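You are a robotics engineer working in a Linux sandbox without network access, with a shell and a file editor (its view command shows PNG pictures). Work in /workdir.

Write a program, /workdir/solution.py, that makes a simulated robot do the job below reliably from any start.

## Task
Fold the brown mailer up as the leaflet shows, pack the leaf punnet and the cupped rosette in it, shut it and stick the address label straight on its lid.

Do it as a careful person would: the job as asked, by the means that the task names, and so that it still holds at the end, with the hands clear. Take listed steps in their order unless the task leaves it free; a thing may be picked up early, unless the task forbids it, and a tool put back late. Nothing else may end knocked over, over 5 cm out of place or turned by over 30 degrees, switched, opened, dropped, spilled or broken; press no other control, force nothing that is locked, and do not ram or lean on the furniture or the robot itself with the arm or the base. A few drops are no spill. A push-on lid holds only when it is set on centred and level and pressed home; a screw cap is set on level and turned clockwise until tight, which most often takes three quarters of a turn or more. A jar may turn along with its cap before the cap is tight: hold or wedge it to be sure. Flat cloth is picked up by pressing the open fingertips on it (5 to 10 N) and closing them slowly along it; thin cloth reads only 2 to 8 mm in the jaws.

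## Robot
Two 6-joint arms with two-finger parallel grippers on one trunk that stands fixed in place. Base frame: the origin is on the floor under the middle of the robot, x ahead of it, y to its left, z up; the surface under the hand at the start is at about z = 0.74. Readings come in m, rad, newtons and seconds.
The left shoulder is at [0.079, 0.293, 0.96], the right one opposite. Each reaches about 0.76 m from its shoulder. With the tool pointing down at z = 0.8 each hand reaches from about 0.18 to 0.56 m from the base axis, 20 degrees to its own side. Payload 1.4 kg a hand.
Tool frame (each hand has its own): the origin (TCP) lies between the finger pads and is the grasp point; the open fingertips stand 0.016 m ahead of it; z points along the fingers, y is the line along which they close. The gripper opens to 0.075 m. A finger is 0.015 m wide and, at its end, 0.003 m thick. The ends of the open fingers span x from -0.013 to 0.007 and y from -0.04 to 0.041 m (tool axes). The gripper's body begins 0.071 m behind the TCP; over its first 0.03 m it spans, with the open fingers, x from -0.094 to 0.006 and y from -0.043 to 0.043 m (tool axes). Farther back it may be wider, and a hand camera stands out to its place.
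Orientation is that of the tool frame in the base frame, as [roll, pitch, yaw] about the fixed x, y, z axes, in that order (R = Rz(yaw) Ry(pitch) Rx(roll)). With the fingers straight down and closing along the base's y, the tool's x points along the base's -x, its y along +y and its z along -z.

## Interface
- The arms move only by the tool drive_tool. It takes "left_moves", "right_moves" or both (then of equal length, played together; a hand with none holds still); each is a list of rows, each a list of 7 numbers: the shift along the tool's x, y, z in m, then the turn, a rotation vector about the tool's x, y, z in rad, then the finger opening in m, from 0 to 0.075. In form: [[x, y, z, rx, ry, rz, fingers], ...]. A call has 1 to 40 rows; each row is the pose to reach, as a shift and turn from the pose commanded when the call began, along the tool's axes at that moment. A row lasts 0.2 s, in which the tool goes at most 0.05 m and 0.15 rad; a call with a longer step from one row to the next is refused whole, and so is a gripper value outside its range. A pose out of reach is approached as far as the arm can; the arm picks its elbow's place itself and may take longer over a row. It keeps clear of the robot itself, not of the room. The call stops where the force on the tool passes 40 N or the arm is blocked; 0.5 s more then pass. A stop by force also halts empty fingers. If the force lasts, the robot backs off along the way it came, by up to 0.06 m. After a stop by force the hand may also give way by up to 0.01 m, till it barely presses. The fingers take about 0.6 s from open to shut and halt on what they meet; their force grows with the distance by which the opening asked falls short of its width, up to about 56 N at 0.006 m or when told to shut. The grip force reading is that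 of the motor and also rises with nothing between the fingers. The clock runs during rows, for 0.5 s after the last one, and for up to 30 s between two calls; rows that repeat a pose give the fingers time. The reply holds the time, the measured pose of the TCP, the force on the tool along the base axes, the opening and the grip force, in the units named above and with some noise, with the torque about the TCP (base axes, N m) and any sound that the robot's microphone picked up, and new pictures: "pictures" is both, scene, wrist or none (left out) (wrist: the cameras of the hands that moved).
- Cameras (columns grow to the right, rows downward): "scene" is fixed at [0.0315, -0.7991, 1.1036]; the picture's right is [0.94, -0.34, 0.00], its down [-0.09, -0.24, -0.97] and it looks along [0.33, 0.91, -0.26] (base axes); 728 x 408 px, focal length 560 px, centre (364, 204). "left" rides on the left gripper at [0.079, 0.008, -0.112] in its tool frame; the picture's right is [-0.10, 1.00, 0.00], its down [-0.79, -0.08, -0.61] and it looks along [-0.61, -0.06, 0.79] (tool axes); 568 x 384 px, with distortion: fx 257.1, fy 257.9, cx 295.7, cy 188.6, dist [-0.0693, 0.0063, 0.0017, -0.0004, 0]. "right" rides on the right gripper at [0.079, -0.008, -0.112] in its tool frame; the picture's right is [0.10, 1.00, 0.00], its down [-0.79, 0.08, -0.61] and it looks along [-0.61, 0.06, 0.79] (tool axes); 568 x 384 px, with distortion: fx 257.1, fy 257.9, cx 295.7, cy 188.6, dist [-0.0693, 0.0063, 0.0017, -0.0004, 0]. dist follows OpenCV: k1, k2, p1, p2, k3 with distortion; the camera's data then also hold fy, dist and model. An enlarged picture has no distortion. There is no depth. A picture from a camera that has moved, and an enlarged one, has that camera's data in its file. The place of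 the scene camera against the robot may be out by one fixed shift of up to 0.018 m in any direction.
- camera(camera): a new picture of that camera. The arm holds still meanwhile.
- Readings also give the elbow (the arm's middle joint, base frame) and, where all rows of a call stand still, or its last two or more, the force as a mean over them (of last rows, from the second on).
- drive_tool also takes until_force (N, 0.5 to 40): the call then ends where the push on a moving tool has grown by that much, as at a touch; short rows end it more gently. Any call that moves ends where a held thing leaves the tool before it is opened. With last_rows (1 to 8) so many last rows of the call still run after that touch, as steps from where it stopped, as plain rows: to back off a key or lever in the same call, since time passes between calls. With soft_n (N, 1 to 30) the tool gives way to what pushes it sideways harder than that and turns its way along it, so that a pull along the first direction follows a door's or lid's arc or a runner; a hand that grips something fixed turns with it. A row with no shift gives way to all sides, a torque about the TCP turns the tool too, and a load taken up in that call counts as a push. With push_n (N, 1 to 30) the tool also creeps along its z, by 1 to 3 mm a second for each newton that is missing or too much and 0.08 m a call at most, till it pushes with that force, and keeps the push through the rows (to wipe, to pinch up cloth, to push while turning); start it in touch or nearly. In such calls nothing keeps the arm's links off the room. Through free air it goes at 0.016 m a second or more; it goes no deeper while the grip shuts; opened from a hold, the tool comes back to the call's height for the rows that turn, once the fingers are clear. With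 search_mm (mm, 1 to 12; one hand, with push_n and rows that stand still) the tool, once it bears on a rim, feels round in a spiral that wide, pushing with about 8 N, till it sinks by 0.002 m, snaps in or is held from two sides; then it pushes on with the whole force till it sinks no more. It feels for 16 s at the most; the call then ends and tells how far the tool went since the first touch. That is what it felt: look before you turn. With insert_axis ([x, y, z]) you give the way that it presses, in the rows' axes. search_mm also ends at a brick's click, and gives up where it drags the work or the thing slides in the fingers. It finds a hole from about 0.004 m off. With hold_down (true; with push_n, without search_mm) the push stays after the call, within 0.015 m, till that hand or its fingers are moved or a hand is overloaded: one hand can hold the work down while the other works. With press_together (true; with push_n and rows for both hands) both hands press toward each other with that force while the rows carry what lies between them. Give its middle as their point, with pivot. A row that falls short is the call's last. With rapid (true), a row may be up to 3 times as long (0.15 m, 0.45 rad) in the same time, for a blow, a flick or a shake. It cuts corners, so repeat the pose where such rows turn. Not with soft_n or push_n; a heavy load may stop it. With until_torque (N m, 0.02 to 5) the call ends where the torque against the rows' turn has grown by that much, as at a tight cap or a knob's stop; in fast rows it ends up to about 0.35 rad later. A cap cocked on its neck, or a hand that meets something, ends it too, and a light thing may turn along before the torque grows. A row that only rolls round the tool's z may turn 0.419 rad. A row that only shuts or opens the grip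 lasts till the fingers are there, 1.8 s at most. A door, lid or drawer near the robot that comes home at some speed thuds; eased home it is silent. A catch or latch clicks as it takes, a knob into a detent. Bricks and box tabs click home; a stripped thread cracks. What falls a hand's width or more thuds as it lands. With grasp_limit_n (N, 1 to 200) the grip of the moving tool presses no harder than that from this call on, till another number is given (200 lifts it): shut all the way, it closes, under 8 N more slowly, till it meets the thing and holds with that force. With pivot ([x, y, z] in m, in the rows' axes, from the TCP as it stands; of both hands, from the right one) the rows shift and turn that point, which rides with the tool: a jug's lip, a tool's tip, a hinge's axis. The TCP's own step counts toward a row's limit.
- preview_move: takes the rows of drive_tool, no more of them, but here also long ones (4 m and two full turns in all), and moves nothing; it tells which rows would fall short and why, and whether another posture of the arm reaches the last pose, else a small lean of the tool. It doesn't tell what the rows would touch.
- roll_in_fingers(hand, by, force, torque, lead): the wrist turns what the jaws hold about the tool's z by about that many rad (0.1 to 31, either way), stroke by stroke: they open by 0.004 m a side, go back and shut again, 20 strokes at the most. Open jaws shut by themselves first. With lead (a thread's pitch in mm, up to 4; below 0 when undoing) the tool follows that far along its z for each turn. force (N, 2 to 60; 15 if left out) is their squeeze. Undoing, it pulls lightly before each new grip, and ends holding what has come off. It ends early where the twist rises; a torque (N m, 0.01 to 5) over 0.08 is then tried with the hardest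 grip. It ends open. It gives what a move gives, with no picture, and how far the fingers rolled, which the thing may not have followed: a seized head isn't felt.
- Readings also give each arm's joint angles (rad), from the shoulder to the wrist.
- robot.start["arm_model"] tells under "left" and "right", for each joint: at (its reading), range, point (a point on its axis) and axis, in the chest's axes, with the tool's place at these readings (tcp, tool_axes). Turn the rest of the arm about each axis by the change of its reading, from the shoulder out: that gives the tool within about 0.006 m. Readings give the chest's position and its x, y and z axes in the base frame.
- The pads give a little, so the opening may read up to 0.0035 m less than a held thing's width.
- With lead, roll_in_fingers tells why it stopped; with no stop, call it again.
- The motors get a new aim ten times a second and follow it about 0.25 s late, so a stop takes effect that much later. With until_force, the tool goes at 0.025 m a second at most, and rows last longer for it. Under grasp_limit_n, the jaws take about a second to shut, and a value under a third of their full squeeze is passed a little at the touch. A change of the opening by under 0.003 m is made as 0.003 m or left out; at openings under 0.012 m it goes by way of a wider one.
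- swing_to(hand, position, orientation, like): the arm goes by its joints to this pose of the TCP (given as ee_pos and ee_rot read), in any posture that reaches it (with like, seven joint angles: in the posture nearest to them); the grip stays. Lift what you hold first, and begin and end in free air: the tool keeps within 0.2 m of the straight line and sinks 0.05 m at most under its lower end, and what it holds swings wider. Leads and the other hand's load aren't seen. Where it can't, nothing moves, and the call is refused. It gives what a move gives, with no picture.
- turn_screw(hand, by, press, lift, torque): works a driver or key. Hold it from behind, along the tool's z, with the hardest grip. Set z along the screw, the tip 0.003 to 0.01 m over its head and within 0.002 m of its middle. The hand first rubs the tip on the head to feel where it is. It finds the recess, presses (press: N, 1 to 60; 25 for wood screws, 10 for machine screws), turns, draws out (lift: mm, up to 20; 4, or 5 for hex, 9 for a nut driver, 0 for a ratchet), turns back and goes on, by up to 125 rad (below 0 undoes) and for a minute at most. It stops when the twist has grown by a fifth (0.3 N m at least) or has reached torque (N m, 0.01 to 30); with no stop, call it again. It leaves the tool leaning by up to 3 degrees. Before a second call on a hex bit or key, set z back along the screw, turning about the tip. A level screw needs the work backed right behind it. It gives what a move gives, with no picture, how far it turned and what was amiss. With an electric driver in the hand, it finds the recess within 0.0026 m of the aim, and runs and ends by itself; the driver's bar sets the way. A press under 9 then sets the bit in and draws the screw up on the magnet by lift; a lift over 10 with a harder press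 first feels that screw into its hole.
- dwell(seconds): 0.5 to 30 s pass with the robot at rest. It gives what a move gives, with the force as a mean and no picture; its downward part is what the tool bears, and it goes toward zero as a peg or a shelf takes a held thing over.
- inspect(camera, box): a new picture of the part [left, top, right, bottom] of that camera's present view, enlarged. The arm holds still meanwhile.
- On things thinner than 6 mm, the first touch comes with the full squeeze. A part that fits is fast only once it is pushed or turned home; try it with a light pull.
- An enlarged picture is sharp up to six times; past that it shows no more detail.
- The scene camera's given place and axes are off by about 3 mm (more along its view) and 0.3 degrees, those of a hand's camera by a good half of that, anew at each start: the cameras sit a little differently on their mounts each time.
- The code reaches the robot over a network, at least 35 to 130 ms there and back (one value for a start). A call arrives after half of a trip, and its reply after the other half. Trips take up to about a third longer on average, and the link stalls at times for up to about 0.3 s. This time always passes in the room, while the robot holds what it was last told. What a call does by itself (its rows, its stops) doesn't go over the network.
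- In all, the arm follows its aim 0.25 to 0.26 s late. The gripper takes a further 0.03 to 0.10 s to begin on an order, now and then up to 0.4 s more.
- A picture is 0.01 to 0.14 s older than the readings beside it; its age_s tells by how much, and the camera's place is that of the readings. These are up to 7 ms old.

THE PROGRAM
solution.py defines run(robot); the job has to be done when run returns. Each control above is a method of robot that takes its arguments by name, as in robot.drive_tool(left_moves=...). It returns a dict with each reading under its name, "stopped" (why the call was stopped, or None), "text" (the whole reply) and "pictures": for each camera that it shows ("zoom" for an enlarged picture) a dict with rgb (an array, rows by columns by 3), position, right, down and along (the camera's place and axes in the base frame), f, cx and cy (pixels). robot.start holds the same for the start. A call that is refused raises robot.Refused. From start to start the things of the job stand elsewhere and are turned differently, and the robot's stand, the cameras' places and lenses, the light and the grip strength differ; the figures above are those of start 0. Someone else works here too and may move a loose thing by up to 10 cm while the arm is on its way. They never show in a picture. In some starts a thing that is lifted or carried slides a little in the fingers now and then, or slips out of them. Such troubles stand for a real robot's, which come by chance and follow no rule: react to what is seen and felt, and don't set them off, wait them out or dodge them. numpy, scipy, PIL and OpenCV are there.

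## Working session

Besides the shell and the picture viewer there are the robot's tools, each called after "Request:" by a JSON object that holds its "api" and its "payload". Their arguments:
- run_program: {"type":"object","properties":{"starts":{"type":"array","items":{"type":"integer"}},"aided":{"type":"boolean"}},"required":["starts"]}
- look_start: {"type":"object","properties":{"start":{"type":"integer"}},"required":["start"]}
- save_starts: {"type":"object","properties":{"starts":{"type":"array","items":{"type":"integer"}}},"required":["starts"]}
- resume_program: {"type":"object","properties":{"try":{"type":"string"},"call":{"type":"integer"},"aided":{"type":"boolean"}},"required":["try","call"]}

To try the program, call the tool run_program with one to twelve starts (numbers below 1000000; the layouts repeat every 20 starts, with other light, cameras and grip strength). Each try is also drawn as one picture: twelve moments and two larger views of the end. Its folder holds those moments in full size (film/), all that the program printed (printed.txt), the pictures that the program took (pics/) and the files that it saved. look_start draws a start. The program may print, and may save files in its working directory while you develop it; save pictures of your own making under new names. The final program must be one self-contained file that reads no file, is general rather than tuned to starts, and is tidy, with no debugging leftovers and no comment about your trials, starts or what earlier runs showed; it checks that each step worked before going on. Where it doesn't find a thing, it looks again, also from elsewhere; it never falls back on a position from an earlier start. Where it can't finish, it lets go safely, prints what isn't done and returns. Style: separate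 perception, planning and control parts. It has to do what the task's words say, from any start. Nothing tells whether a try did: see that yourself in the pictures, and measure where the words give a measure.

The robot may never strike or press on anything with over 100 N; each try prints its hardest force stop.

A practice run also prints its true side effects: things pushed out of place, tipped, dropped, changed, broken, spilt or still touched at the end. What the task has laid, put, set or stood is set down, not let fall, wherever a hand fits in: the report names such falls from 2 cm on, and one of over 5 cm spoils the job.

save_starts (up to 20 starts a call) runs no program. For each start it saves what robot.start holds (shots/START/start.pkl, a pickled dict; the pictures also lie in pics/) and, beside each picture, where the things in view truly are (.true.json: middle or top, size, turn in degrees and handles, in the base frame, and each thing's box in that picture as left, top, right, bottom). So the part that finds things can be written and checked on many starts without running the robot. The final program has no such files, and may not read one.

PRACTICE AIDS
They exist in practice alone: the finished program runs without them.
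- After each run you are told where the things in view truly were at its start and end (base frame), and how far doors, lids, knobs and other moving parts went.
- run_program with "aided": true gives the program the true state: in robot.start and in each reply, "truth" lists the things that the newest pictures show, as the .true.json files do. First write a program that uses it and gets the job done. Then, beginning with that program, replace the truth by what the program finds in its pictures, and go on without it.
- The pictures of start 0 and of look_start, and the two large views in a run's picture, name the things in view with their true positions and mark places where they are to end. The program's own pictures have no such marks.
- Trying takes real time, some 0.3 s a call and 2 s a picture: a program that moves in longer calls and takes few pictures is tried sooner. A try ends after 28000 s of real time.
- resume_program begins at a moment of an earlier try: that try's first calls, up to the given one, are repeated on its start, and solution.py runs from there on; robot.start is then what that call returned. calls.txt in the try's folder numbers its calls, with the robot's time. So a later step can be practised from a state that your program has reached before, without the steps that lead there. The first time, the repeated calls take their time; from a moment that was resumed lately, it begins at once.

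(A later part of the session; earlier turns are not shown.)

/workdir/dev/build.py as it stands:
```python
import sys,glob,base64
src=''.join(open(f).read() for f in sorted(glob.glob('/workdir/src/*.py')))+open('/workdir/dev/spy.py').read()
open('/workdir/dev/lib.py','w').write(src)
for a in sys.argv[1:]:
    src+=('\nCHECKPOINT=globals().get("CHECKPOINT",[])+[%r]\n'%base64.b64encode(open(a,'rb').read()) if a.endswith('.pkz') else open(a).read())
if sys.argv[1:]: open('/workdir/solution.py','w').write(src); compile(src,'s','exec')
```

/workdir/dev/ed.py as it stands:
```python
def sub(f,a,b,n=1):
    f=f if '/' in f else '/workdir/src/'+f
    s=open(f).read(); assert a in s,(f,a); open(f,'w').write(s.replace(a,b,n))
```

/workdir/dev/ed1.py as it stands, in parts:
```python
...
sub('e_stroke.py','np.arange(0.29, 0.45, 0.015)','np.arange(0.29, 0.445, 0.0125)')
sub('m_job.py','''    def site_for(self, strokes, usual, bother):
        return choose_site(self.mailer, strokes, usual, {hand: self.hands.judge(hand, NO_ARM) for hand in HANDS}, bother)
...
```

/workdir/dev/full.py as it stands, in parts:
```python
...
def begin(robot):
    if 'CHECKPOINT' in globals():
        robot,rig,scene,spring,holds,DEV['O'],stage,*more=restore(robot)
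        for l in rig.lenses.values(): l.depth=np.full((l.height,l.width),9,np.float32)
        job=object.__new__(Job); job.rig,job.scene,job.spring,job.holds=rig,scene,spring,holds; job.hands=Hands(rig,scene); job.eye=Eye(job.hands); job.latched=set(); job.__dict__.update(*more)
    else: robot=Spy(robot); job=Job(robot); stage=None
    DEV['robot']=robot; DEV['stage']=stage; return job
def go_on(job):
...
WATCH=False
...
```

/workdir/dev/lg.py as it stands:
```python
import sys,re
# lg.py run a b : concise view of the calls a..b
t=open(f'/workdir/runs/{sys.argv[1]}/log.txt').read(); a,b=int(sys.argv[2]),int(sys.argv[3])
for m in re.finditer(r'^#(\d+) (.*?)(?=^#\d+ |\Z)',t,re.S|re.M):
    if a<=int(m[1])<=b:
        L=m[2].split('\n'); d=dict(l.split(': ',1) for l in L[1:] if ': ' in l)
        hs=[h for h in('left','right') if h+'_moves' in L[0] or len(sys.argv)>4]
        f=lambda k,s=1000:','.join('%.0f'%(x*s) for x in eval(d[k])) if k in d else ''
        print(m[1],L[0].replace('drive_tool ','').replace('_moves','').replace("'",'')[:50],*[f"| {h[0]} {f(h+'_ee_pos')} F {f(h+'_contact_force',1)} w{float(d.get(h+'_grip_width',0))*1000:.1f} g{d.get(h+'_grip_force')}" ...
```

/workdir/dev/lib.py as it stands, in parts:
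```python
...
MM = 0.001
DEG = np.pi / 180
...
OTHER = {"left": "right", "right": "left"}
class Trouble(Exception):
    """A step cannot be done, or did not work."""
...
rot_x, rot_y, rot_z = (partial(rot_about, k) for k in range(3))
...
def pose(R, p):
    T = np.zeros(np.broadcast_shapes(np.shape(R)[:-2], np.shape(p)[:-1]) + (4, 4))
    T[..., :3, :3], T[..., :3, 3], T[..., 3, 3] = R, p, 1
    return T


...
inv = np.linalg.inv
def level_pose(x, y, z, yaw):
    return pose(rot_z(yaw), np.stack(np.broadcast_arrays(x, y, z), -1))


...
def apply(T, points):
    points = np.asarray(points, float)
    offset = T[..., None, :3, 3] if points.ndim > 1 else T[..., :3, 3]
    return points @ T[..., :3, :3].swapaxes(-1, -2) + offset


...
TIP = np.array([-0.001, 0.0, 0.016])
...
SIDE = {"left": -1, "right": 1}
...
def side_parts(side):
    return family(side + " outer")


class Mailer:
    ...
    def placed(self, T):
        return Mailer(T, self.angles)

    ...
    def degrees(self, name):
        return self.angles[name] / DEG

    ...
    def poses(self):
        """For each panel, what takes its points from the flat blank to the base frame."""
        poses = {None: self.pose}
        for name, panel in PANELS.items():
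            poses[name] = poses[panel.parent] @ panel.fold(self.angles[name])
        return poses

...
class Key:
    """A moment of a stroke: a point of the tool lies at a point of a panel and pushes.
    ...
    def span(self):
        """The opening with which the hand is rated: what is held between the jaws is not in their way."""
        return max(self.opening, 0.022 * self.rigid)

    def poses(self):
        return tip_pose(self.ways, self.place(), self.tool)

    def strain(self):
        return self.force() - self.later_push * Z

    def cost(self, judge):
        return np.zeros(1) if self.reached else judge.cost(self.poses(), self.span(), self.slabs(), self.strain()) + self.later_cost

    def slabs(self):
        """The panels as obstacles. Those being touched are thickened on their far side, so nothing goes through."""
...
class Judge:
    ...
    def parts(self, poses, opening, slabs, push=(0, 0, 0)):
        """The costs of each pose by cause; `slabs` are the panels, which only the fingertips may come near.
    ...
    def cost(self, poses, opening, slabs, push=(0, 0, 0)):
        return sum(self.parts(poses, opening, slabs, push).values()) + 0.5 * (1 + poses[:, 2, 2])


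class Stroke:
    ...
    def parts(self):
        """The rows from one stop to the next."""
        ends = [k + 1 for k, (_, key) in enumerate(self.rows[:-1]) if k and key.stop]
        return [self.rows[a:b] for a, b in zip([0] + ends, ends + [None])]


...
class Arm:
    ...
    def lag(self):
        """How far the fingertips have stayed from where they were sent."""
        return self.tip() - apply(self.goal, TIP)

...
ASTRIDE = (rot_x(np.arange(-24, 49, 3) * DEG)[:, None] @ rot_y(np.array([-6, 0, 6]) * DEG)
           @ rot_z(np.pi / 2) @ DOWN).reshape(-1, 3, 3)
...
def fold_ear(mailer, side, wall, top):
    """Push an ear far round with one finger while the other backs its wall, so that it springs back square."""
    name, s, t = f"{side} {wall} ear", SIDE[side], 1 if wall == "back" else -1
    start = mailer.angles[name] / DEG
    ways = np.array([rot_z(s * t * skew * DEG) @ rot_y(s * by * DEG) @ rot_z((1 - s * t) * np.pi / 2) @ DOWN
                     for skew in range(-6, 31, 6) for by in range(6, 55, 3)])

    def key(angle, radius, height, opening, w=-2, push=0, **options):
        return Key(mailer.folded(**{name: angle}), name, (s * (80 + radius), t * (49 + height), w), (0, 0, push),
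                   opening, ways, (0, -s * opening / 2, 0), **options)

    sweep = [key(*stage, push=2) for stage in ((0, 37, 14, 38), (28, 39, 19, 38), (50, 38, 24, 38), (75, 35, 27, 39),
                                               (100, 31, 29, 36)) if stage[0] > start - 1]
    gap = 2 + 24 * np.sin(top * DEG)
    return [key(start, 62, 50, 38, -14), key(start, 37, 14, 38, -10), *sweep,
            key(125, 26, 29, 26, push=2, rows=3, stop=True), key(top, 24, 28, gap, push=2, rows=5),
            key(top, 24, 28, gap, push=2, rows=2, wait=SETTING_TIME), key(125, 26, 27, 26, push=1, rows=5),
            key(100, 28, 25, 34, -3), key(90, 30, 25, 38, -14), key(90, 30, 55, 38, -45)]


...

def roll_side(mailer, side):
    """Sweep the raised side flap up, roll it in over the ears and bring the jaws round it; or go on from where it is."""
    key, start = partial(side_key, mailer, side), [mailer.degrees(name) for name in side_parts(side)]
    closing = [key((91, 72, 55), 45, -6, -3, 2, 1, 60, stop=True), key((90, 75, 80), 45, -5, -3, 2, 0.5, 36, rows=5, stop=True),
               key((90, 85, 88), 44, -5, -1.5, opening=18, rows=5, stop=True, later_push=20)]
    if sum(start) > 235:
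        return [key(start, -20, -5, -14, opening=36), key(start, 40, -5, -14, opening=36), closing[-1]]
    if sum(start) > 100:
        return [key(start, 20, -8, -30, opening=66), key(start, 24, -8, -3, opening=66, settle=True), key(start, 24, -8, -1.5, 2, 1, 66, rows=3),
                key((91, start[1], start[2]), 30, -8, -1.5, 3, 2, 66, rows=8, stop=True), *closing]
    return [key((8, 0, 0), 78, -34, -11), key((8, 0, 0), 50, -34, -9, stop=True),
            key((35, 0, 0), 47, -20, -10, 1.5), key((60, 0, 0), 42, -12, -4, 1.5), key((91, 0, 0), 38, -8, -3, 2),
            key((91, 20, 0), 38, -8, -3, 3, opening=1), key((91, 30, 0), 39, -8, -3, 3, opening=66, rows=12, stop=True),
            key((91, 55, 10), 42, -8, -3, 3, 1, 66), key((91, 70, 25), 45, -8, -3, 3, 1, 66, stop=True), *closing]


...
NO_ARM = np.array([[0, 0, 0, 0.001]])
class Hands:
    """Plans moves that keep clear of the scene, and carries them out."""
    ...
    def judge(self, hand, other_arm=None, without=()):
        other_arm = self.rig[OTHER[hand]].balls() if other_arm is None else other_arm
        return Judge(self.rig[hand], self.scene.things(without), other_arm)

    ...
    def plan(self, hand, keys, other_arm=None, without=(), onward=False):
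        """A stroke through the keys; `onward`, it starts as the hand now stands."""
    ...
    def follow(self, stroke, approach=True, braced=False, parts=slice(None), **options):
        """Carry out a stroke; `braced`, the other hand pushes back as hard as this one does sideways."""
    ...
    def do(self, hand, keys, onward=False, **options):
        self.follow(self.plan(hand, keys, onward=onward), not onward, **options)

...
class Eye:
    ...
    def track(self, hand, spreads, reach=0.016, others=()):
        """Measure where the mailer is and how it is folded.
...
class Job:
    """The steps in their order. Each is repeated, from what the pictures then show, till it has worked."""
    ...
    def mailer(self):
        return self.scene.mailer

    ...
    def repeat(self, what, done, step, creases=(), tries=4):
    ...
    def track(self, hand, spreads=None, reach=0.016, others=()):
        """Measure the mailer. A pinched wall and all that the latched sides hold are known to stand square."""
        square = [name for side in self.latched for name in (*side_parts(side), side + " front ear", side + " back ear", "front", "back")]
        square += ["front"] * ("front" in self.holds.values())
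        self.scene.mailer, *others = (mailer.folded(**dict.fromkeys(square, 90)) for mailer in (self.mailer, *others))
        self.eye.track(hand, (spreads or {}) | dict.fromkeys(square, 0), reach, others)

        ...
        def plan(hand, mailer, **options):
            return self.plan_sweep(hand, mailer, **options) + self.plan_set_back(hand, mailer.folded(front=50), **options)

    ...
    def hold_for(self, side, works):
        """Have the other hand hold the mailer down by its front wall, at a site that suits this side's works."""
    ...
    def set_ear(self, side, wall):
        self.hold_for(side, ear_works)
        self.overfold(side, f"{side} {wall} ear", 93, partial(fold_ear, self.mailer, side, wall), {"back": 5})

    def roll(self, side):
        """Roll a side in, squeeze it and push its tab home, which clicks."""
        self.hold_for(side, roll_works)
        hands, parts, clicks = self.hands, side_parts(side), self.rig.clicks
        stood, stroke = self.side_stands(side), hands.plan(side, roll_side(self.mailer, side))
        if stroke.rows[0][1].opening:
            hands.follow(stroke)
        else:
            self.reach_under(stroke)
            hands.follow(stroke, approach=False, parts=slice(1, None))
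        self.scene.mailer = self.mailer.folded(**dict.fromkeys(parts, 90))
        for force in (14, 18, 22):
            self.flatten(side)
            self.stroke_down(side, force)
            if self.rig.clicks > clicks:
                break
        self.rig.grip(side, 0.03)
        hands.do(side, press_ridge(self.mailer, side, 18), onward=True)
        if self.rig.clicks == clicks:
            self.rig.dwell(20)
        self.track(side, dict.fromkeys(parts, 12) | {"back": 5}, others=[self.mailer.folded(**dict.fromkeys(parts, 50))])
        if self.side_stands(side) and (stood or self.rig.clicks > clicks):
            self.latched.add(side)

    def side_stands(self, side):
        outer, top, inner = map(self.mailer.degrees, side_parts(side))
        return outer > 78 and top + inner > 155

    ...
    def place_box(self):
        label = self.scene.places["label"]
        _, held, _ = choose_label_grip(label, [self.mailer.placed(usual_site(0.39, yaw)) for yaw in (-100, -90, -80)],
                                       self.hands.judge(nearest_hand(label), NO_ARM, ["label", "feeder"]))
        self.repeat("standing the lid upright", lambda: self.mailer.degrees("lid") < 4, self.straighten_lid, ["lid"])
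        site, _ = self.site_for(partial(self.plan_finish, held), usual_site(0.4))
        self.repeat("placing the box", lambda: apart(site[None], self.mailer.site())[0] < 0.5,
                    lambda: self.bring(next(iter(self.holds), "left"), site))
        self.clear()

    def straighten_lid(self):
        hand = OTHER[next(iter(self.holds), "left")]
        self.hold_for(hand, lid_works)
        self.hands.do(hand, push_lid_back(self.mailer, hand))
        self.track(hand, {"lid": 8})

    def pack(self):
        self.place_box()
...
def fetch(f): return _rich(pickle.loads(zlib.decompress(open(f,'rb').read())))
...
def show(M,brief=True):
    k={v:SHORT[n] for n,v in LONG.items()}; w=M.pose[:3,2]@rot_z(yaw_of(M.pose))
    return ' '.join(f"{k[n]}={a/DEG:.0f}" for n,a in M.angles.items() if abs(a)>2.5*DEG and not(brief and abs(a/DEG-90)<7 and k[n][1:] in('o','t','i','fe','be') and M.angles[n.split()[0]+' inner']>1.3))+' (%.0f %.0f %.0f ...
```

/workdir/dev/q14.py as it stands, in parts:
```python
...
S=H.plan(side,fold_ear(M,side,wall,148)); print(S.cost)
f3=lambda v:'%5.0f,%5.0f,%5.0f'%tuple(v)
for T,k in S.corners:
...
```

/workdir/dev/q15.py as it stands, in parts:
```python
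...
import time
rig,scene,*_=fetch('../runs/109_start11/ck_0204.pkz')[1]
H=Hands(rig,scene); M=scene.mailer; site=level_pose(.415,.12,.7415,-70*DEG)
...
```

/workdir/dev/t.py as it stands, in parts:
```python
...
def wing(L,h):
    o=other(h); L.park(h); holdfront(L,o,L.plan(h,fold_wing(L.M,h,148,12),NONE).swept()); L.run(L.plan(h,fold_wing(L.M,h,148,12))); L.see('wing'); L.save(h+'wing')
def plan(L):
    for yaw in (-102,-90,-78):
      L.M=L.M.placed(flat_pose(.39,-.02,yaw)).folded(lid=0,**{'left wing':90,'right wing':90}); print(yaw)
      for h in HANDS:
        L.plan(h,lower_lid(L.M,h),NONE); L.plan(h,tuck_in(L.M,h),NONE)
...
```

Request:
{"api": "resume_program", "payload": {"try": "109_start6", "call": 408, "aided": true}}

```text
start 6: the program ran to its end; ended at 1404 s after 72 calls; force stops 0; side effects: post box front is still touched; post box right front ear is still touched; post box right side is still touched; post box right roll is still touched; post box right inner is still touched; picture: runs/111_start6/film.png
truly, at the start (base frame, m): brown mailer middle [0.308, -0.117, 0.741], turned -65.0 degrees; leaf punnet middle [0.289, 0.263, 0.76], turned -106.0 degrees; brown mailer inside top [0.312, -0.115, 0.743], turned -65.0 degrees; cupped rosette middle [0.386, 0.236, 0.763], turned -106.0 degrees; address label middle [0.333, -0.387, 0.815], turned -119.0 degrees; brown mailer left inner wall middle [0.23, 0.05, 0.741], turned to -0.0 degrees (shut 90.0, open 0.0); brown mailer left wall top middle [0.245, 0.019, 0.741], turned to -0.0 degrees (shut 90.0, open 0.0); brown mailer right outer wall middle [0.357, -0.221, 0.741], turned to -0.0 degrees (shut 90.0, open 0.0); brown mailer right back ear middle [0.423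, -0.175, 0.741], turned to 0.0 degrees (shut 90.0, open 0.0); brown mailer left outer wall middle [0.259, -0.012, 0.741], turned to -0.0 degrees (shut 90.0, open 0.0); brown mailer right wall top middle [0.372, -0.252, 0.741], turned to -0.0 degrees (shut 90.0, open 0.0); brown mailer left back ear middle [0.337, 0.009, 0.741], turned to 0.0 degrees (shut 90.0, open 0.0); brown mailer back wall middle [0.381, -0.082, 0.741], turned to -0.0 degrees (shut 90.0, open 0.0); brown mailer right front ear middle [0.28, -0.242, 0.741], turned to -0.0 degrees (shut 90.0, open 0.0); brown mailer right inner wall middle [0.386, -0.283, 0.741], turned to -0.0 degrees (shut 90.0, open 0.0); brown mailer front wall middle [0.236, -0.151, 0.741], turned to 0.0 degrees (shut 90.0, open 0.0)
truly, at the end (base frame, m): brown mailer middle [0.418, 0.056, 0.741], turned -72.0 degrees; brown mailer inside top [0.422, 0.057, 0.743], turned -72.0 degrees; cupped rosette middle [0.386, 0.236, 0.763], turned -106.0 degrees; address label middle [0.333, -0.387, 0.815], turned -119.0 degrees; brown mailer right wall top middle [0.444, -0.023, 0.808], turned to -3.6 degrees (shut 90.0, open 0.0); brown mailer right front ear middle [0.417, -0.029, 0.772], turned to 89.8 degrees (shut 90.0, open 0.0); brown mailer right outer wall middle [0.444, -0.023, 0.773], turned to 90.4 degrees (shut 90.0, open 0.0); brown mailer right inner wall middle [0.444, -0.022, 0.842], turned to 6.4 degrees (shut 90.0, open 0.0); brown mailer front wall middle [0.372, 0.041, 0.773], turned to 90.0 degrees (shut 90.0, open 0.0); brown mailer left inner wall middle [0.395, 0.128, 0.774], turned to 89.2 degrees (shut 90.0, open 0.0); brown mailer left wall top middle [0.393, 0.132, 0.805], turned to 90.1 degrees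 (shut 90.0, open 0.0); brown mailer right back ear middle [0.47, -0.011, 0.772], turned to 90.2 degrees (shut 90.0, open 0.0); brown mailer left outer wall middle [0.392, 0.135, 0.773], turned to 89.6 degrees (shut 90.0, open 0.0); brown mailer right lid wing middle [0.493, -0.02, 0.851], turned to 0.6 degrees (shut 90.0, open 0.0); brown mailer back wall middle [0.466, 0.071, 0.773], turned to 88.7 degrees (shut 90.0, open 0.0); brown mailer lid middle [0.463, 0.07, 0.852], turned to 5.3 degrees (shut 90.0, open 0.0)
truly, parts that move: brown mailer left inner wall turns from 90 (shut) to 0 (open) degrees: -0 at the start, -0 to 109 on the way, 89.2 at the end; brown mailer left wall top turns from 90 (shut) to 0 (open) degrees: -0 at the start, -0.2 to 98 on the way, 90.1 at the end; brown mailer right outer wall turns from 90 (shut) to 0 (open) degrees: -0 at the start, -0 to 90.4 on the way, 90.4 at the end; brown mailer right back ear turns from 90 (shut) to 0 (open) degrees: 0 at the start, -31.1 to 154 on the way, 90.2 at the end; brown mailer left outer wall turns from 90 (shut) to 0 (open) degrees: -0 at the start, -0.1 to 90.6 on the way, 89.6 at the end; brown mailer right wall top turns from 90 (shut) to 0 (open) degrees: -0 at the start, -3.6 to 31.9 on the way, -3.6 at the end; brown mailer left back ear turns from 90 (shut) to 0 (open) degrees: 0 at the start, -31.1 to 162.6 on the way, 89.6 at the end; brown mailer back wall turns from 90 (shut) to 0 (open) degrees: -0 at the start, -0 to 149.1 on the way, 88.7 at the end
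```

```bash
cd /workdir/dev; cat ../runs/110_start7/dev.txt | cut -c1-170; ls ../runs/110_start7/pics | tr '\n' ' '; echo; cat ../runs/111_start6/dev.txt | cut -c1-170;  ls ../runs/111_start6/pics | tr '\n' ' '
```

```text
#214 set_ear right front t=632
  #214 right stroke on right front ear cost 5.6 
     #221 117,-62,-11 / 117,-63,-10 lag -0,-3,-1 w38 F=89 B=84 L?4 lbe=-7 rbe=94 (345 -81 0 -79.2)
     #225 118,-62,-8 / 117,-63,-2 lag 2,1,-1 w38 F=89 B=84 L?4 lbe=-7 rfe=13 rbe=94 (345 -81 0 -79.2)
     #229 123,-74,21 / 119,-68,-2 lag 0,14,6 w38 F=89 B=84 L?6 lbe=-7 rfe=17 rbe=94 (345 -81 0 -79.1)
     #233 110,-75,22 / 118,-73,-2 lag -4,1,2 w38 F=89 B=84 L?6 lbe=-7 rfe=18 rbe=94 (345 -81 0 -79.1)
     #237 108,-74,25 / 115,-76,-2 lag 8,-2,-2 w38 F=89 B=84 L?4 lbe=-7 rfe=18 rbe=94 (345 -81 0 -79.1)
     #241 65,-77,20 / 106,-78,-2 lag -4,-6,0 w26 F=89 B=84 L?4 lbe=-7 rfe=10 rbe=94 (345 -81 0 -79.1)
     #246 55,-76,4 / 104,-77,-2 lag -3,-6,-1 w14 F=89 B=84 L?4 lbe=-7 rfe=-11 rbe=94 (345 -81 0 -79.2)
     #250 125,-103,31 / 110,-104,-45 lag 0,0,-1 w38 F=89 B=84 L?5 lbe=-7 rbe=94 (345 -81 0 -79.1)
  #255 track r3 s=0.51 F=89 B=84 L=5 lbe=-7 rbe=94 (345 -81 0 -79.1) | 0.0 0.9 -0.7 -0.1° rfe-3  
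  spring right front ear top 150 rest -0.9 share -0.006
#255 end t=680
256_zoom.json 256_zoom.png 261_zoom.json 261_zoom.png 262_right.json 262_right.png 263_scene.json 263_scene.png 265_zoom.json 265_zoom.png 266_right.json 266_right.png 267_scene.json 267_scene.png 269_zoom.json 269_zoom.png 270_right.json 270_right.png 271_scene.json 271_scene.png 273_zoom.json 273_zoom.png 274_right.json 274_right.png 275_scene.json 275_scene.png 277_zoom.json 277_zoom.png 278_right.json 278_right.png 279_scene.json 279_scene.png 281_zoom.json 281_zoom.png 282_right.json 282_right.png 283_scene.json 283_scene.png 286_zoom.json 286_zoom.png 287_right.json 287_right.png 288_scene.json 288_scene.png 290_zoom.json 290_zoom.png 291_right.json 291_right.png 292_scene.json 292_scene.png 294_zoom.json 294_zoom.png 295_zoom.json 295_zoom.png 297_zoom.json 297_zoom.png 
#408 roll right t=1310
  site (415 40 -75) 5.6
  #408 bring left (415 40 -75)
  #411 left stroke on base cost 1.4 
     #417 -35,-49,35 / -38,-49,33 lag 3,3,2 w2 F=90 B=90 L=5 rfe=96 rbe?92 (353 -40 0 -85.3)
  #426 track r2 s=0.51 F=90 B=90 L=5 rfe=96 rbe=92 (411 43 0 -75.0) | 1.1 -0.3 -0.1 -0.3°   
  #427 right stroke on right inner cost 4.9 
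     #435 210,-38,-21 / 203,-34,-9 lag 4,-4,-5 w0 F=89 B=90 L=5 rfe=96 rbe=92 (409 45 22 -75.0) tilt u0 v2
     #441 200,-35,-6 / 200,-20,-10 lag -4,-7,-0 w0 F=90 B=90 L=5 ro=25 rt=10 ri=9 rfe=96 rbe?92 (412 47 0 -73.6)
     #445 195,-21,-5 / 195,-12,-4 lag -4,-3,1 w0 F=90 B=90 L=5 ro=55 rt=8 ri=7 rfe=96 rbe=92 (413 47 0 -73.6)
     #449 186,-14,-1 / 191,-8,-3 lag 33,2,-14 w0 F=90 B=90 L=5 ro=60 rt=8 ri=8 rfe=96 rbe=92 (413 52 0 -72.6)
     #453 194,-12,-13 / 191,-8,-3 lag 58,3,-8 w0 F=90 B=90 L=5 ro=56 rt=12 ri=14 rfe=96 rbe=92 (412 55 0 -72.6)
     #457 198,-11,-12 / 192,-8,-3 lag 59,2,2 w64 F=90 B=88 L=5 ro=51 rt=15 ri=22 rfe=96 rbe?92 rw=6 (411 61 0 -72.0)
     #461 179,-15,-9 / 195,-8,-3 lag 21,0,-5 w66 F=90 B=88 L=5 ro=71 rt=29 ri=74 rfe=96 rbe=92 (411 61 0 -72.0)
     #465 209,-22,-6 / 198,-8,-3 lag -4,-6,-2 w66 F=90 B=88 L=5 ro=73 rt=26 (411 61 0 -72.0)
     #469 161,-15,63 / 198,-6,-3 lag 7,-2,-7 w59 F=90 B=89 L=5 ro=57 rt=13 ri=53 rfe=93 rbe=86 (411 61 -0 -72.0)
  !! 470 stopped in row 5 (right hand): the held thing left the tool; the commanded pose is now the measured one []
     #474 148,-16,43 / 198,-5,-3 lag 9,-0,10 w36 F=90 B=89 L=5 ro=62 rt=18 ri=43 rfe=87 rbe=87 (413 62 0 -71.9)
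     #478 140,-17,31 / 197,-5,-2 lag -1,1,19 w28 F=90 B=89 L=5 ro=69 rt=19 ri=32 rfe=88 rbe=87 (413 61 0 -71.5)
  flat w5.1 moved 0.0 calls 2
  TROUBLE the wall is not flat between the jaws
TROUBLE the wall is not flat between the jaws
#480 end t=1404
462_zoom.json 462_zoom.png 469_zoom.json 469_zoom.png 470_left.json 470_left.png 471_scene.json 471_scene.png 479_zoom.json 479_zoom.png 480_zoom.json 480_zoom.png 487_zoom.json 487_zoom.png 488_right.json 488_right.png 489_scene.json 489_scene.png 493_zoom.json 493_zoom.png 494_right.json 494_right.png 495_scene.json 495_scene.png 497_zoom.json 497_zoom.png 498_right.json 498_right.png 499_scene.json 499_scene.png 501_zoom.json 501_zoom.png 502_right.json 502_right.png 503_scene.json 503_scene.png 505_zoom.json 505_zoom.png 506_right.json 506_right.png 507_scene.json 507_scene.png 509_zoom.json 509_zoom.png 510_right.json 510_right.png 511_scene.json 511_scene.png 513_zoom.json 513_zoom.png 514_right.json 514_right.png 515_scene.json 515_scene.png 517_zoom.json 517_zoom.png 518_right.json 518_right.png 519_scene.json 519_scene.png 521_zoom.json 521_zoom.png 522_right.json 522_right.png 523_scene.json 523_scene.png 526_zoom.json 526_zoom.png 527_right.json 527_right.png 528_scene.json 528_scene.png 530_zoom.json 530_zoom.png 531_right.json 531_right.png 532_scene.json 532_scene.png 
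```

```bash
cd /workdir/runs; python3 - <<'E'
import cv2,numpy as np
def m(fs,out):
    ims=[cv2.resize(cv2.imread(f),(568,384)) for f in fs]; cv2.imwrite(out,np.vstack([np.hstack(ims[k:k+2]) for k in range(0,len(ims),2)]))
m([f'110_start7/pics/{n}_right.png' for n in(262,266,270,278)],'/tmp/a.png')
m([f'111_start6/pics/{n}.png' for n in('498_right','502_right','503_scene','511_scene')],'/tmp/b.png')
E
```

```text
(no output)
```

View /tmp/a.png

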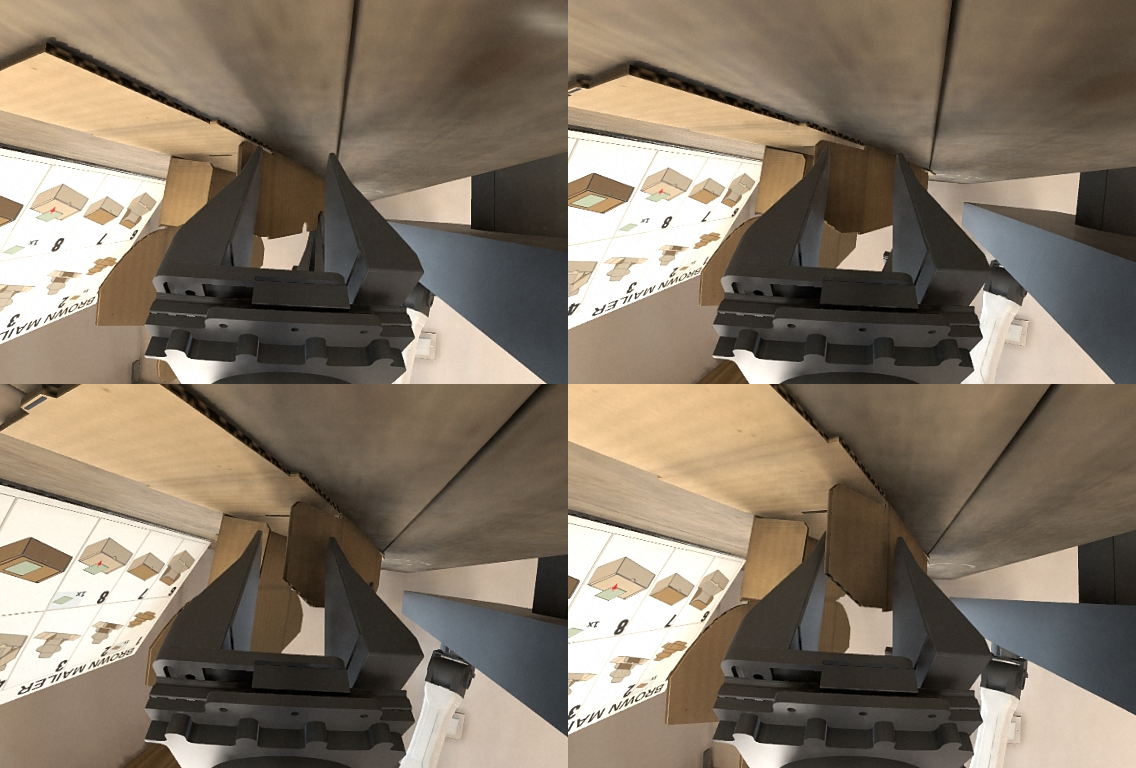

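View /tmp/b.png

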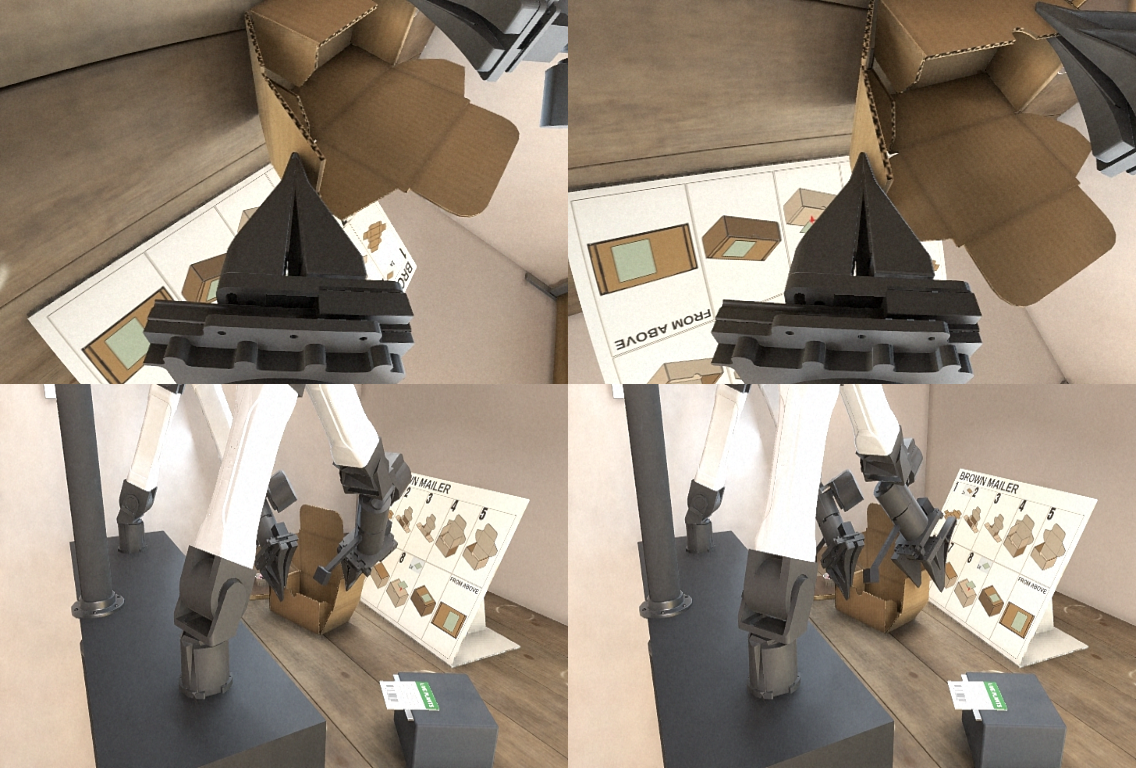

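```bash
cd /workdir/dev; cat ../src/i_lid.py | sed -n 1,60p; grep -A6 "straighten_lid" ../runs/109_start*/dev.txt | grep -E "straighten|track|TROUBLE" | cut -c9-150; for s in 0 9 10 12; do grep -B1 -E "^#[0-9]+ roll" ../runs/109_start$s/dev.txt | grep -E "track|roll" | cut -c1-110; done
```

```text
# ======================================================================
# Planning: the lid
# ======================================================================

LID_TILT = 60


def push_lid_back(mailer, side):
    """Push the open lid back by its inner face, so that it does not overhang the box."""
    start = mailer.degrees("lid")

    def key(angle, v, w, push=0, **options):
        return Key(mailer.folded(lid=angle), "lid", (35 * SIDE[side], v, w), (0, 0, -push), **options)

    return [key(start, 200, 35), key(start, 192, 6), key(-12, 192, 2, 2.5, rows=8), key(-12, 192, 2, 2.5, rows=2, wait=4),
            key(0, 192, 8, rows=4), key(0, 200, 35)]


def lid_works(mailer, side):
    return [push_lid_back(mailer, side)]


def take_lid(mailer, side):
    """Pinch the upper corner of the lid, to steady it for the far wing, and then tilt it for the other hand."""
    s, start = SIDE[side], mailer.angles["lid"] / DEG

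    def key(angle, u=48, v=197, down=0, opening=0, **options):
        folded = mailer.folded(lid=angle)
        ways = grasp_ways(folded, "lid", (-s * 0.56, -0.83, 0), 18)
        return Key(folded, "lid", (s * u, v, 0), -down * folded.poses()["lid"][2, :3], opening,
                   ways[s * ways[:, 0, 0] > 0], **({"rigid": True} | options))

    return [key(start, 90, 266, opening=34, rigid=False), key(start, opening=34, rows=8, settle=True),
            key(start, rows=4), key(start, down=9, rows=4, stop=True), key((start + LID_TILT) / 2), key(LID_TILT)]


def fold_wing(mailer, side, top):
    """Push a wing far round with one finger, the other backing the lid."""
    name, s = side + " wing", SIDE[side]
    start = mailer.angles[name] / DEG
    ways = np.array([rot_z(s * skew * DEG) @ rot_y(s * by * DEG) @ rot_z((1 - s) * np.pi / 2) @ DOWN
                     for skew in range(-6, 31, 6) for by in range(40, 71, 5)])

    def key(angle, radius, height, opening, w=-2, push=0, **options):
        return Key(mailer.folded(**{name: angle}), name, (s * (72.2 + radius), 111.6 + height, w), (0, 0, push),
                   opening, ways, (0, -s * opening / 2, 0), **options)

    sweep = [key(22, 44, 43, 46, push=3.5, rows=5), key(44, 45, 44, 46, push=3, rows=5, stop=True),
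             key(64, 45, 46, 46, push=2.5, rows=4, stop=True), key(84, 41, 50, 44, push=2.5, rows=4), key(102, 35, 54, 39, push=2)]
    sweep = [step for step in sweep if step.mailer.angles[name] > start * DEG]
    gap = 2 + 28 * np.sin(top * DEG)
    return [key(start, 75, 55, 46, -16), key(start, 43, 42, 46, -12, settle=True), *sweep,
            key(125, 30, 55, 29, push=2, rows=3, stop=True), key(top, 28, 55, gap, push=2, rows=5),
            key(top, 28, 55, gap, push=2, rows=2, wait=SETTING_TIME), key(125, 30, 55, 29, push=1, rows=5),
            key(100, 32, 55, 38, -3), key(90, 34, 55, 42, -14), key(90, 34, 65, 42, -65)]


def jaws_along_v(side, tilt):
109_start12/dev.txt:#391 straighten_lid  t=1230
109_start12/dev.txt-  #400 track r2 s=0.55 F=90 B=89 lt=80 li=99 (392 47 0 -78.8) | -1.4 1.7 -0.6 -0.0° li-9 lt+10 ri-4  
109_start12/dev.txt-  #410 track r2 s=0.54 F=90 B=89 lt=80 li=99 (356 -2 0 -76.4) | -1.1 1.2 -0.6 0.3° li-9 lt+10  
109_start9/dev.txt:#439 straighten_lid  t=1362
109_start9/dev.txt-  #447 track l2 s=0.55 F=89 B=89 T?3 (386 -43 0 -79.0) | -0.1 1.3 -0.2 -0.0° ri-4 rt+4 li+5  
109_start9/dev.txt-  #456 track l2 s=0.54 F=90 B=89 (385 -23 -0 -96.1) | 0.1 0.4 0.1 -0.0° ri-4 rt+4  
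#220 roll left t=674
#309 roll right t=950
#260 roll right t=768
#333 roll left t=1014
  #381 track r5 s=0.45 F=89 B=90 L=4 lt=79 li=100 (391 -43 0 -81.2) | 3.9 -2.1 -0.7 -2.4° lfe-17 lt-8 li+8 lbe
#381 roll left t=1174
  #398 track r5 s=0.48 F=89 B=90 L=4 lt=79 li=100 (391 -39 0 -79.4) | 0.4 0.3 -0.1 -0.3° T+3 rt+4 lt-6 ri-4 lf
#398 roll left t=1256
#218 roll left t=679
#320 roll right t=987
  #349 track l5 s=0.52 F=89 B=90 ri?-3 rfe=95 rbe=91 (403 8 0 -92.6) | 0.2 -0.4 -1.0 -0.2°   
#349 roll right t=1083
#201 roll left t=636
  #242 track r5 s=0.51 F=80 B=85 L=5 lt=76 li=103 rbe=-13 (371 -85 -0 -88.7) | 0.4 1.4 -0.5 -0.0° lfe+4 lbe+8 
#242 roll left t=760
#330 roll right t=1068
```

```bash
cd /workdir/dev; python3 lg.py 109_start1 324 334 b | cut -c1-170;  python3 lg.py 109_start2 281 292 b| cut -c1-170; grep -n "def track" -A42 ../src/l_eye.py; grep -n "class Tracker" -A22 ../src/d_track.py
```

```text
324 {right: 34} | l 367,33,796 F -2,4,26 w2.5 g47.1 | r 377,-172,850 F -3,-1,-1 w66.0 g0.1
325 {right: 4} | l 367,33,796 F -1,3,25 w2.5 g46.4 | r 376,-158,826 F 1,-1,2 w66.0 g0.1
326 {right: 2} | l 367,33,796 F -2,3,27 w2.5 g47.0 | r 376,-158,825 F -0,-2,2 w66.0 g0.0
327 {right: 11} | l 367,33,796 F -2,4,26 w2.5 g47.1 | r 382,-115,825 F -4,-7,14 w65.4 g0.1
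328 {right: 2} | l 367,33,796 F -1,4,25 w2.5 g47.1 | r 383,-108,824 F -9,-5,26 w59.5 g0.1
329 {right: 5} | l 367,33,796 F -1,4,26 w2.5 g47.2 | r 385,-99,818 F -11,-3,31 w35.3 g0.0
330 {right: 5} | l 367,33,796 F -1,3,27 w2.5 g47.7 | r 387,-100,818 F -12,-5,33 w25.4 g39.8
331 {right: 6, grasp_limit_n: 45} | l 368,33,796 F -1,3,26 w2.5 g46.5 | r 388,-98,818 F -12,-4,32 w21.4 g37.2
332 {right: 27} | l 370,29,802 F -0,2,2 w2.5 g47.2 | r 394,-101,823 F -1,-3,8 w21.7 g20.7 stopped in row 8 (right hand): the force on the tool passed its limit at 43 N (t
333 {right: 5} | l 370,29,802 F 0,1,4 w2.5 g47.0 | r 393,-102,824 F -0,-1,2 w17.7 g39.5
334 {right: 4, grasp_limit_n: 200} | l 370,29,802 F -0,1,4 w2.5 g47.0 | r 393,-102,824 F 1,0,1 w27.9 g0.5
281 {left: 17} | l 356,122,850 F -3,2,0 w65.5 g0.1 | r 351,-80,778 F -1,-1,21 w2.0 g57.0
282 {left: 4} | l 356,108,827 F -1,2,1 w65.5 g0.0 | r 351,-80,778 F -0,-0,22 w2.0 g56.4
283 {left: 2} | l 358,106,827 F 0,0,2 w65.5 g0.1 | r 351,-80,778 F -0,-0,22 w2.0 g57.0
284 {left: 2} | l 358,108,827 F -1,1,3 w65.5 g0.1 | r 351,-80,778 F 0,-1,22 w2.0 g57.1
285 {left: 11} | l 362,64,824 F -3,6,11 w65.1 g0.1 | r 351,-80,778 F 0,-1,21 w2.0 g57.4
286 {left: 2} | l 362,59,823 F -6,6,22 w61.6 g0.0 | r 351,-80,778 F 0,-2,22 w2.0 g57.1
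287 {left: 5} | l 364,54,820 F -10,2,29 w39.0 g15.2 | r 351,-80,778 F -1,-1,20 w2.0 g57.5
288 {left: 5} | l 365,57,822 F -10,7,28 w28.1 g56.6 | r 351,-80,778 F -1,-2,23 w2.0 g57.0
289 {left: 6, grasp_limit_n: 45} | l 365,56,823 F -9,5,28 w24.6 g38.2 | r 351,-80,778 F 0,-1,22 w2.0 g56.9
290 {left: 27} | l 369,63,830 F -0,3,7 w10.9 g37.8 | r 356,-78,780 F -1,-2,2 w2.3 g56.5 stopped in row 21 (left hand): the force on the tool passed its limit at 42 N (the
291 {left: 5} | l 369,63,830 F -1,2,7 w10.9 g37.2 | r 356,-78,780 F -0,-1,1 w2.3 g56.8
292 {left: 4, grasp_limit_n: 200} | l 370,63,829 F 1,-1,5 w27.3 g0.2 | r 356,-78,780 F 0,-1,-1 w2.3 g57.1
173:    def track(self, hand, spreads, reach=0.016, others=()):
174-        """Measure where the mailer is and how it is folded.
175-
176-        `spreads` tells by how many degrees some creases may be out, and `others` are states that it may be in instead.
177-        """
178-        expected, s = self.scene.mailer.placed(self.scene.mailer.site()), SIDE[hand]
179-        points = borders(expected)[0]
180-        watched = points[borders_of(["base", "front", "back", *spreads])]
181-        pictures = []
182-        for bearing in ((0.35 * s, -0.25, 1), (s, -0.3, 1), (0, -0.8, 1), (-0.2 * s, 0.2, 1)):
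183-            with contextlib.suppress(Trouble):
184-                self.aim(hand, watched, 0.28, expected.site()[:3, :3] @ bearing)
185-            pictures += [self.zoom(camera, points) for camera in ([hand] if pictures else [hand, "scene"])]
186-            tracker = best_fit(pictures, [expected, *others], spreads, self.scene.things(), reach)
187-            if tracker.sure():
188-                break
189-        if tracker.support() < 0.3:
190-            raise Trouble("the mailer is not where it was expected")
191-        self.scene.mailer = tracker.mailer
192-
193-
194-def nearest_hand(T):
195-    return "left" if T[1, 3] > 0 else "right"
74:class Tracker:
75-    """Fits the mailer to pictures, near an expected state.
76-
77-    `spreads` tells by how many degrees some creases may be out; those with 0 are known for certain.
78-    """
79-
80-    def __init__(self, pictures, expected, spreads, things):
81-        self.mailer = self.expected = expected
82-        self.loose = [name for name in CREASES if spreads.get(name, 0) > 3]
83-        self.spreads = {name: (spreads.get(name) or 1.0) * DEG for name in CREASES}
84-        self.free = [name for name in CREASES if spreads.get(name) != 0]
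85-        self.maps = [EdgeMap(picture, expected.pose[:3, 3], things) for picture in pictures]
86-
87-    def fit(self, reach, turn):
88-        """Search within `reach` and the angle `turn` of the expected pose; tell the best fit."""
89-        self.reach, self.turn = reach, turn
90-        self._find_pose()
91-        best = self._with_angles(self.loose)
92-        for name in self.free:
93-            if best.refuted(name) and best.support() > 0.2:
94-                trial = copy.copy(best)
95-                trial.spreads, trial.loose = best.spreads | {name: 50 * DEG}, [*best.loose, name]
96-                trial = trial._with_angles([member for member in family(name) if member in trial.loose])
```

```bash
cd /workdir/dev; python3 - <<'E'
from ed import sub
sub('g_folds.py','''((0, 37, 14, 38), (28, 39, 19, 38), (50, 38, 24, 38), (75, 35, 27, 39),
                                               (100, 31, 29, 36))''','''((0, 30, 14, 38), (28, 30, 19, 38), (50, 30, 24, 38), (75, 30, 27, 35),
                                               (100, 28, 29, 33))''')
sub('g_folds.py','''key(start, 37, 14, 38, -10), *sweep,''','''key(start, 32, 14, 38, -12, settle=True), *sweep,''')
sub('g_folds.py','''    if sum(start) > 100:
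        return [key(start, 20, -8, -30, opening=66), key(start, 24, -8, -3, opening=66, settle=True), key(start, 24, -8, -1.5, 2, 1, 66, rows=3),
                key((91, start[1], start[2]), 30, -8, -1.5, 3, 2, 66, rows=8, stop=True), *closing]
''','''    if sum(start[1:]) > 25:
        return [*stand_outer(mailer, side), key((91, 72, 55), 45, -6, -3, 1, 2.5, 46, rows=4, stop=True), *closing[1:]]
''')
sub('g_folds.py','''key((91, 0, 0), 38, -8, -3, 2),
''','''key((91, 0, 0), 38, -8, -3, 2, stop=True),
''')
sub('g_folds.py','''def roll_side(mailer, side):''','''def stand_outer(mailer, side):
    """For a flap that is curled already: the lower finger stands its outer wall up before the upper one folds the rest."""
    s, start = SIDE[side], max(mailer.degrees(side + " outer"), 30)

    def key(angles, tilt, opening, push=0, down=0, w=-2, **options):
        folded = mailer.folded(**dict(zip(side_parts(side), angles)))
        return Key(folded, side + " outer", (s * 131, -8, w), (-s * down, 0, push), opening, rot_y(s * tilt * DEG) @ ASTRIDE,
                   (0, -s * opening / 2, 0), **options)

    outside = key((start, 0, 0), 52, 54)
    outside.point += outside.mailer.poses()[side + " outer"][:3, :3].T @ mailer.pose[:3, :3] @ [s * 0.06, 0, 0.01]
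    outside.mailer = mailer.folded(**{side + " outer": start})
    return [outside, key((start, 55, 55), 52, 54, w=-6, rows=8), key((max(start, 72), 50, 45), 50, 54, 3, rows=4),
            key((91, 45, 35), 45, 54, 4, rows=5, stop=True), key((91, 55, 40), 22, 50, 4, 1.5, rows=5),
            key((91, 65, 55), 0, 45, 3, 2, rows=5, stop=True)]


def roll_side(mailer, side):''')
sub('i_lid.py','''def push_lid_back(mailer, side):
    """Push the open lid back by its inner face, so that it does not overhang the box."""
    start = mailer.degrees("lid")
''','''def overhang(mailer, side):
    """By how many degrees the open lid leans too far forward for the side flap to rise past its wing."""
    corner = apply(inv(mailer.pose) @ mailer.poses()[side + " wing"], np.array([SIDE[side] * 126, 156, 0]) * MM)
    return (0.048 - corner[1]) / 0.044 / DEG


def push_lid_back(mailer, side):
    """Push the open lid back by its inner face, so that it does not overhang the box."""
    start = mailer.degrees("lid")
    end = start - 12 - 1.5 * max(overhang(mailer, side), 0)
''')
sub('i_lid.py','''key(-12, 192, 2, 2.5, rows=8), key(-12, 192, 2, 2.5, rows=2, wait=4),
            key(0, 192, 8, rows=4), key(0, 200, 35)]''','''key(end, 192, 2, 2.5, rows=8), key(end, 192, 2, 2.5, rows=2, wait=4),
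            key(end + 12, 192, 8, rows=4), key(end + 12, 200, 35)]''')
sub('m_job.py','''        self.repeat("standing the lid upright", lambda: self.mailer.degrees("lid") < 4, self.straighten_lid, ["lid"])''',
'''        self.repeat("standing the lid upright", lambda: self.mailer.degrees("lid") < 4,
                    lambda: self.straighten_lid(OTHER[next(iter(self.holds), "left")]), ["lid"])''')
sub('m_job.py','''    def straighten_lid(self):
        hand = OTHER[next(iter(self.holds), "left")]
        self.hold_for(hand, lid_works)
        self.hands.do(hand, push_lid_back(self.mailer, hand))
        self.track(hand, {"lid": 8})

''','')
sub('m_job.py','''partial(fold_ear, self.mailer, side, wall), {"back": 5})
''','''partial(fold_ear, self.mailer, side, wall), {"back": 5, "lid": 4})

    def straighten_lid(self, hand):
        self.hold_for(hand, lid_works)
        self.hands.do(hand, push_lid_back(self.mailer, hand))
        self.track(hand, {"lid": 8, "back": 5})
''')
sub('m_job.py','''        self.hold_for(side, roll_works)
        hands, parts''','''        if overhang(self.mailer, side) > 0 and not self.side_stands(side):
            self.straighten_lid(side)
        self.hold_for(side, roll_works)
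        hands, parts''')
sub('m_job.py','''            hands.follow(stroke, approach=False, parts=slice(1, None))
        self.scene''','''            hands.follow(stroke, approach=False, parts=slice(1, 2))
            if np.linalg.norm(self.rig[side].lag()) > 0.025:
                raise Trouble("the flap is caught on its way up")
            hands.follow(stroke, approach=False, parts=slice(2, None))
        self.scene''')
E
python3 build.py; cat > q16.py <<'E'
from lib import *
f3=lambda v:'%5.0f,%5.0f,%5.0f'%tuple(v)
def why(H,S):
    J=H.judge(S.hand); worst={}
    for T,k in S.corners:
        for n,c in J.parts(T[None],k.span(),k.slabs(),k.strain()).items(): worst[n]=max(worst.get(n,0),c[0])
    return {n:round(float(c)) for n,c in worst.items() if c>2}
for run,call,side in(('109_start1',323,'right'),('109_start1',308,'right'),('109_start2',308,'left'),('109_start6',408,'right')):
    try: rig,scene,*_=fetch(f'../runs/{run}/ck_{call:04d}.pkz')[1]
    except OSError: continue
    H=Hands(rig,scene); M=scene.mailer.folded(front=90)
    if call==408: print('overhang',overhang(M,side),M.degrees('lid'),M.degrees('right wing')); M=M.folded(**dict(zip(side_parts(side),(50,15,30)))).placed(level_pose(.412,.042,.7415,-75*DEG))
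    S=H.plan(side,roll_side(M,side),NO_ARM); print(run,show(M),S.cost,why(H,S))
    if call!=323:
      for T,k in S.corners:
        B=inv(M.pose)@T; o=k.opening/2
        print('  z',np.round(B[:3,2],2),'tips',f3(apply(B,TIP+o*Y)*1000),'|',f3(apply(B,TIP-o*Y)*1000),'%.1f'%H.judge(side,NO_ARM).cost(T[None],k.span(),k.slabs())[0])
for run,call,side,wall in(('109_start7',214,'right','front'),('109_start11',196,'left','front'),('109_start6',396,'right','front'),('109_start6',372,'right','back')):
    rig,scene,*_=fetch(f'../runs/{run}/ck_{call:04d}.pkz')[1]; H=Hands(rig,scene); S=H.plan(side,fold_ear(scene.mailer,side,wall,148)); print(run,S.cost,why(H,S))
E
python3 q16.py
```

```text
109_start1 F=90 B=85 L=4 lbe=-13 ro=49 rt=49 ri=64 rfe=97 rbe=93 (431 -61 -1 -97.4) 2.3019894972183184 {}
  z [-0.65  0.4  -0.64] tips   139,   -6,   84 |   176,   -8,   44 0.2
  z [-0.68  0.31 -0.67] tips    82,   -6,   71 |   119,   -8,   32 0.2
  z [-0.66  0.31 -0.69] tips    61,   -6,   82 |   100,   -8,   45 0.2
  z [-0.58  0.35 -0.73] tips    43,   -6,   82 |    84,   -8,   48 0.1
  z [-0.33  0.45 -0.83] tips    38,   -8,   66 |    84,   -8,   48 0.1
  z [-0.1   0.49 -0.86] tips    40,  -10,   52 |    84,   -8,   48 0.1
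  z [-0.1   0.49 -0.86] tips    38,   -6,   40 |    84,   -4,   35 0.1
  z [-0.    0.5  -0.87] tips    55,   -5,   25 |    91,   -5,   25 0.1
  z [-0.    0.5  -0.87] tips    70,   -5,   20 |    88,   -5,   20 0.4
109_start2 F=90 B=83 lo=51 lt=14 li=71 lfe=88 lbe=93 rbe=-9 (416 6 -0 -75.9) 2.4075985139535336 {}
  z [ 0.68  0.31 -0.66] tips  -175,   -8,   46 |  -138,   -6,   85 0.2
  z [ 0.69  0.26 -0.67] tips  -118,   -8,   33 |   -81,   -7,   72 0.2
  z [ 0.67  0.26 -0.7 ] tips  -100,   -8,   45 |   -61,   -7,   82 0.2
  z [ 0.61  0.26 -0.75] tips   -84,   -8,   48 |   -43,   -7,   82 0.1
  z [ 0.35  0.36 -0.86] tips   -84,   -8,   48 |   -38,   -8,   67 0.1
  z [ 0.11  0.45 -0.89] tips   -84,   -8,   48 |   -40,  -10,   52 0.1
  z [ 0.11  0.41 -0.91] tips   -84,   -4,   35 |   -38,   -6,   40 0.0
  z [ 0.    0.41 -0.91] tips   -91,   -5,   25 |   -55,   -5,   25 0.0
  z [ 0.    0.41 -0.91] tips   -88,   -5,   20 |   -70,   -5,   20 0.4
overhang 7.681297471777032 6.015862734707986 1.4060680007722848
109_start6 F=90 B=91 L=6 ro=50 rt=15 ri=30 rfe=96 rbe=92 (412 42 0 -75.0) 2.8798352839870685 {'other arm': 139}
  z [-0.59  0.54 -0.6 ] tips   139,   -5,   85 |   175,   -8,   45 0.2
  z [-0.63  0.45 -0.63] tips    82,   -5,   72 |   119,   -8,   33 0.2
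  z [-0.61  0.45 -0.65] tips    62,   -5,   83 |   100,   -8,   45 0.2
  z [-0.54  0.5  -0.68] tips    43,   -5,   82 |    84,   -8,   48 0.2
  z [-0.41  0.54 -0.73] tips    40,  -11,   70 |    84,   -8,   48 0.1
  z [-0.1   0.63 -0.77] tips    40,  -11,   51 |    84,   -8,   48 0.1
  z [-0.1   0.63 -0.77] tips    38,   -6,   40 |    84,   -3,   36 0.1
  z [ 0.    0.59 -0.81] tips    55,   -5,   25 |    91,   -5,   25 0.2
  z [ 0.    0.59 -0.81] tips    70,   -5,   20 |    88,   -5,   20 0.8
109_start7 5.812736167195286 {}
109_start11 4.263631124456737 {}
109_start6 6.4169306297830015 {'right front ear': 3}
109_start6 4.484671625322359 {}
```

```bash
cd /workdir/dev; cat > r2.py <<'E'
USE_TRUTH=False; STOP_AFTER='folding the sides'
N={'n':0}
_rs=roll_side
def roll_side(m,side):
    keys=_rs(m,side); return keys[:-3] if N['n']==0 else keys
_fl=Job.flatten
def fl(s,side):
    N['n']+=1
    if N['n']<3: raise Trouble('test')
    _fl(s,side)
Job.flatten=fl
def run(robot):
    global WATCH
    job=begin(robot); WATCH=1; go_on(job)
E
python3 build.py full.py r2.py ../runs/109_start6/ck_0408.pkz
```

```text
(no output)
```

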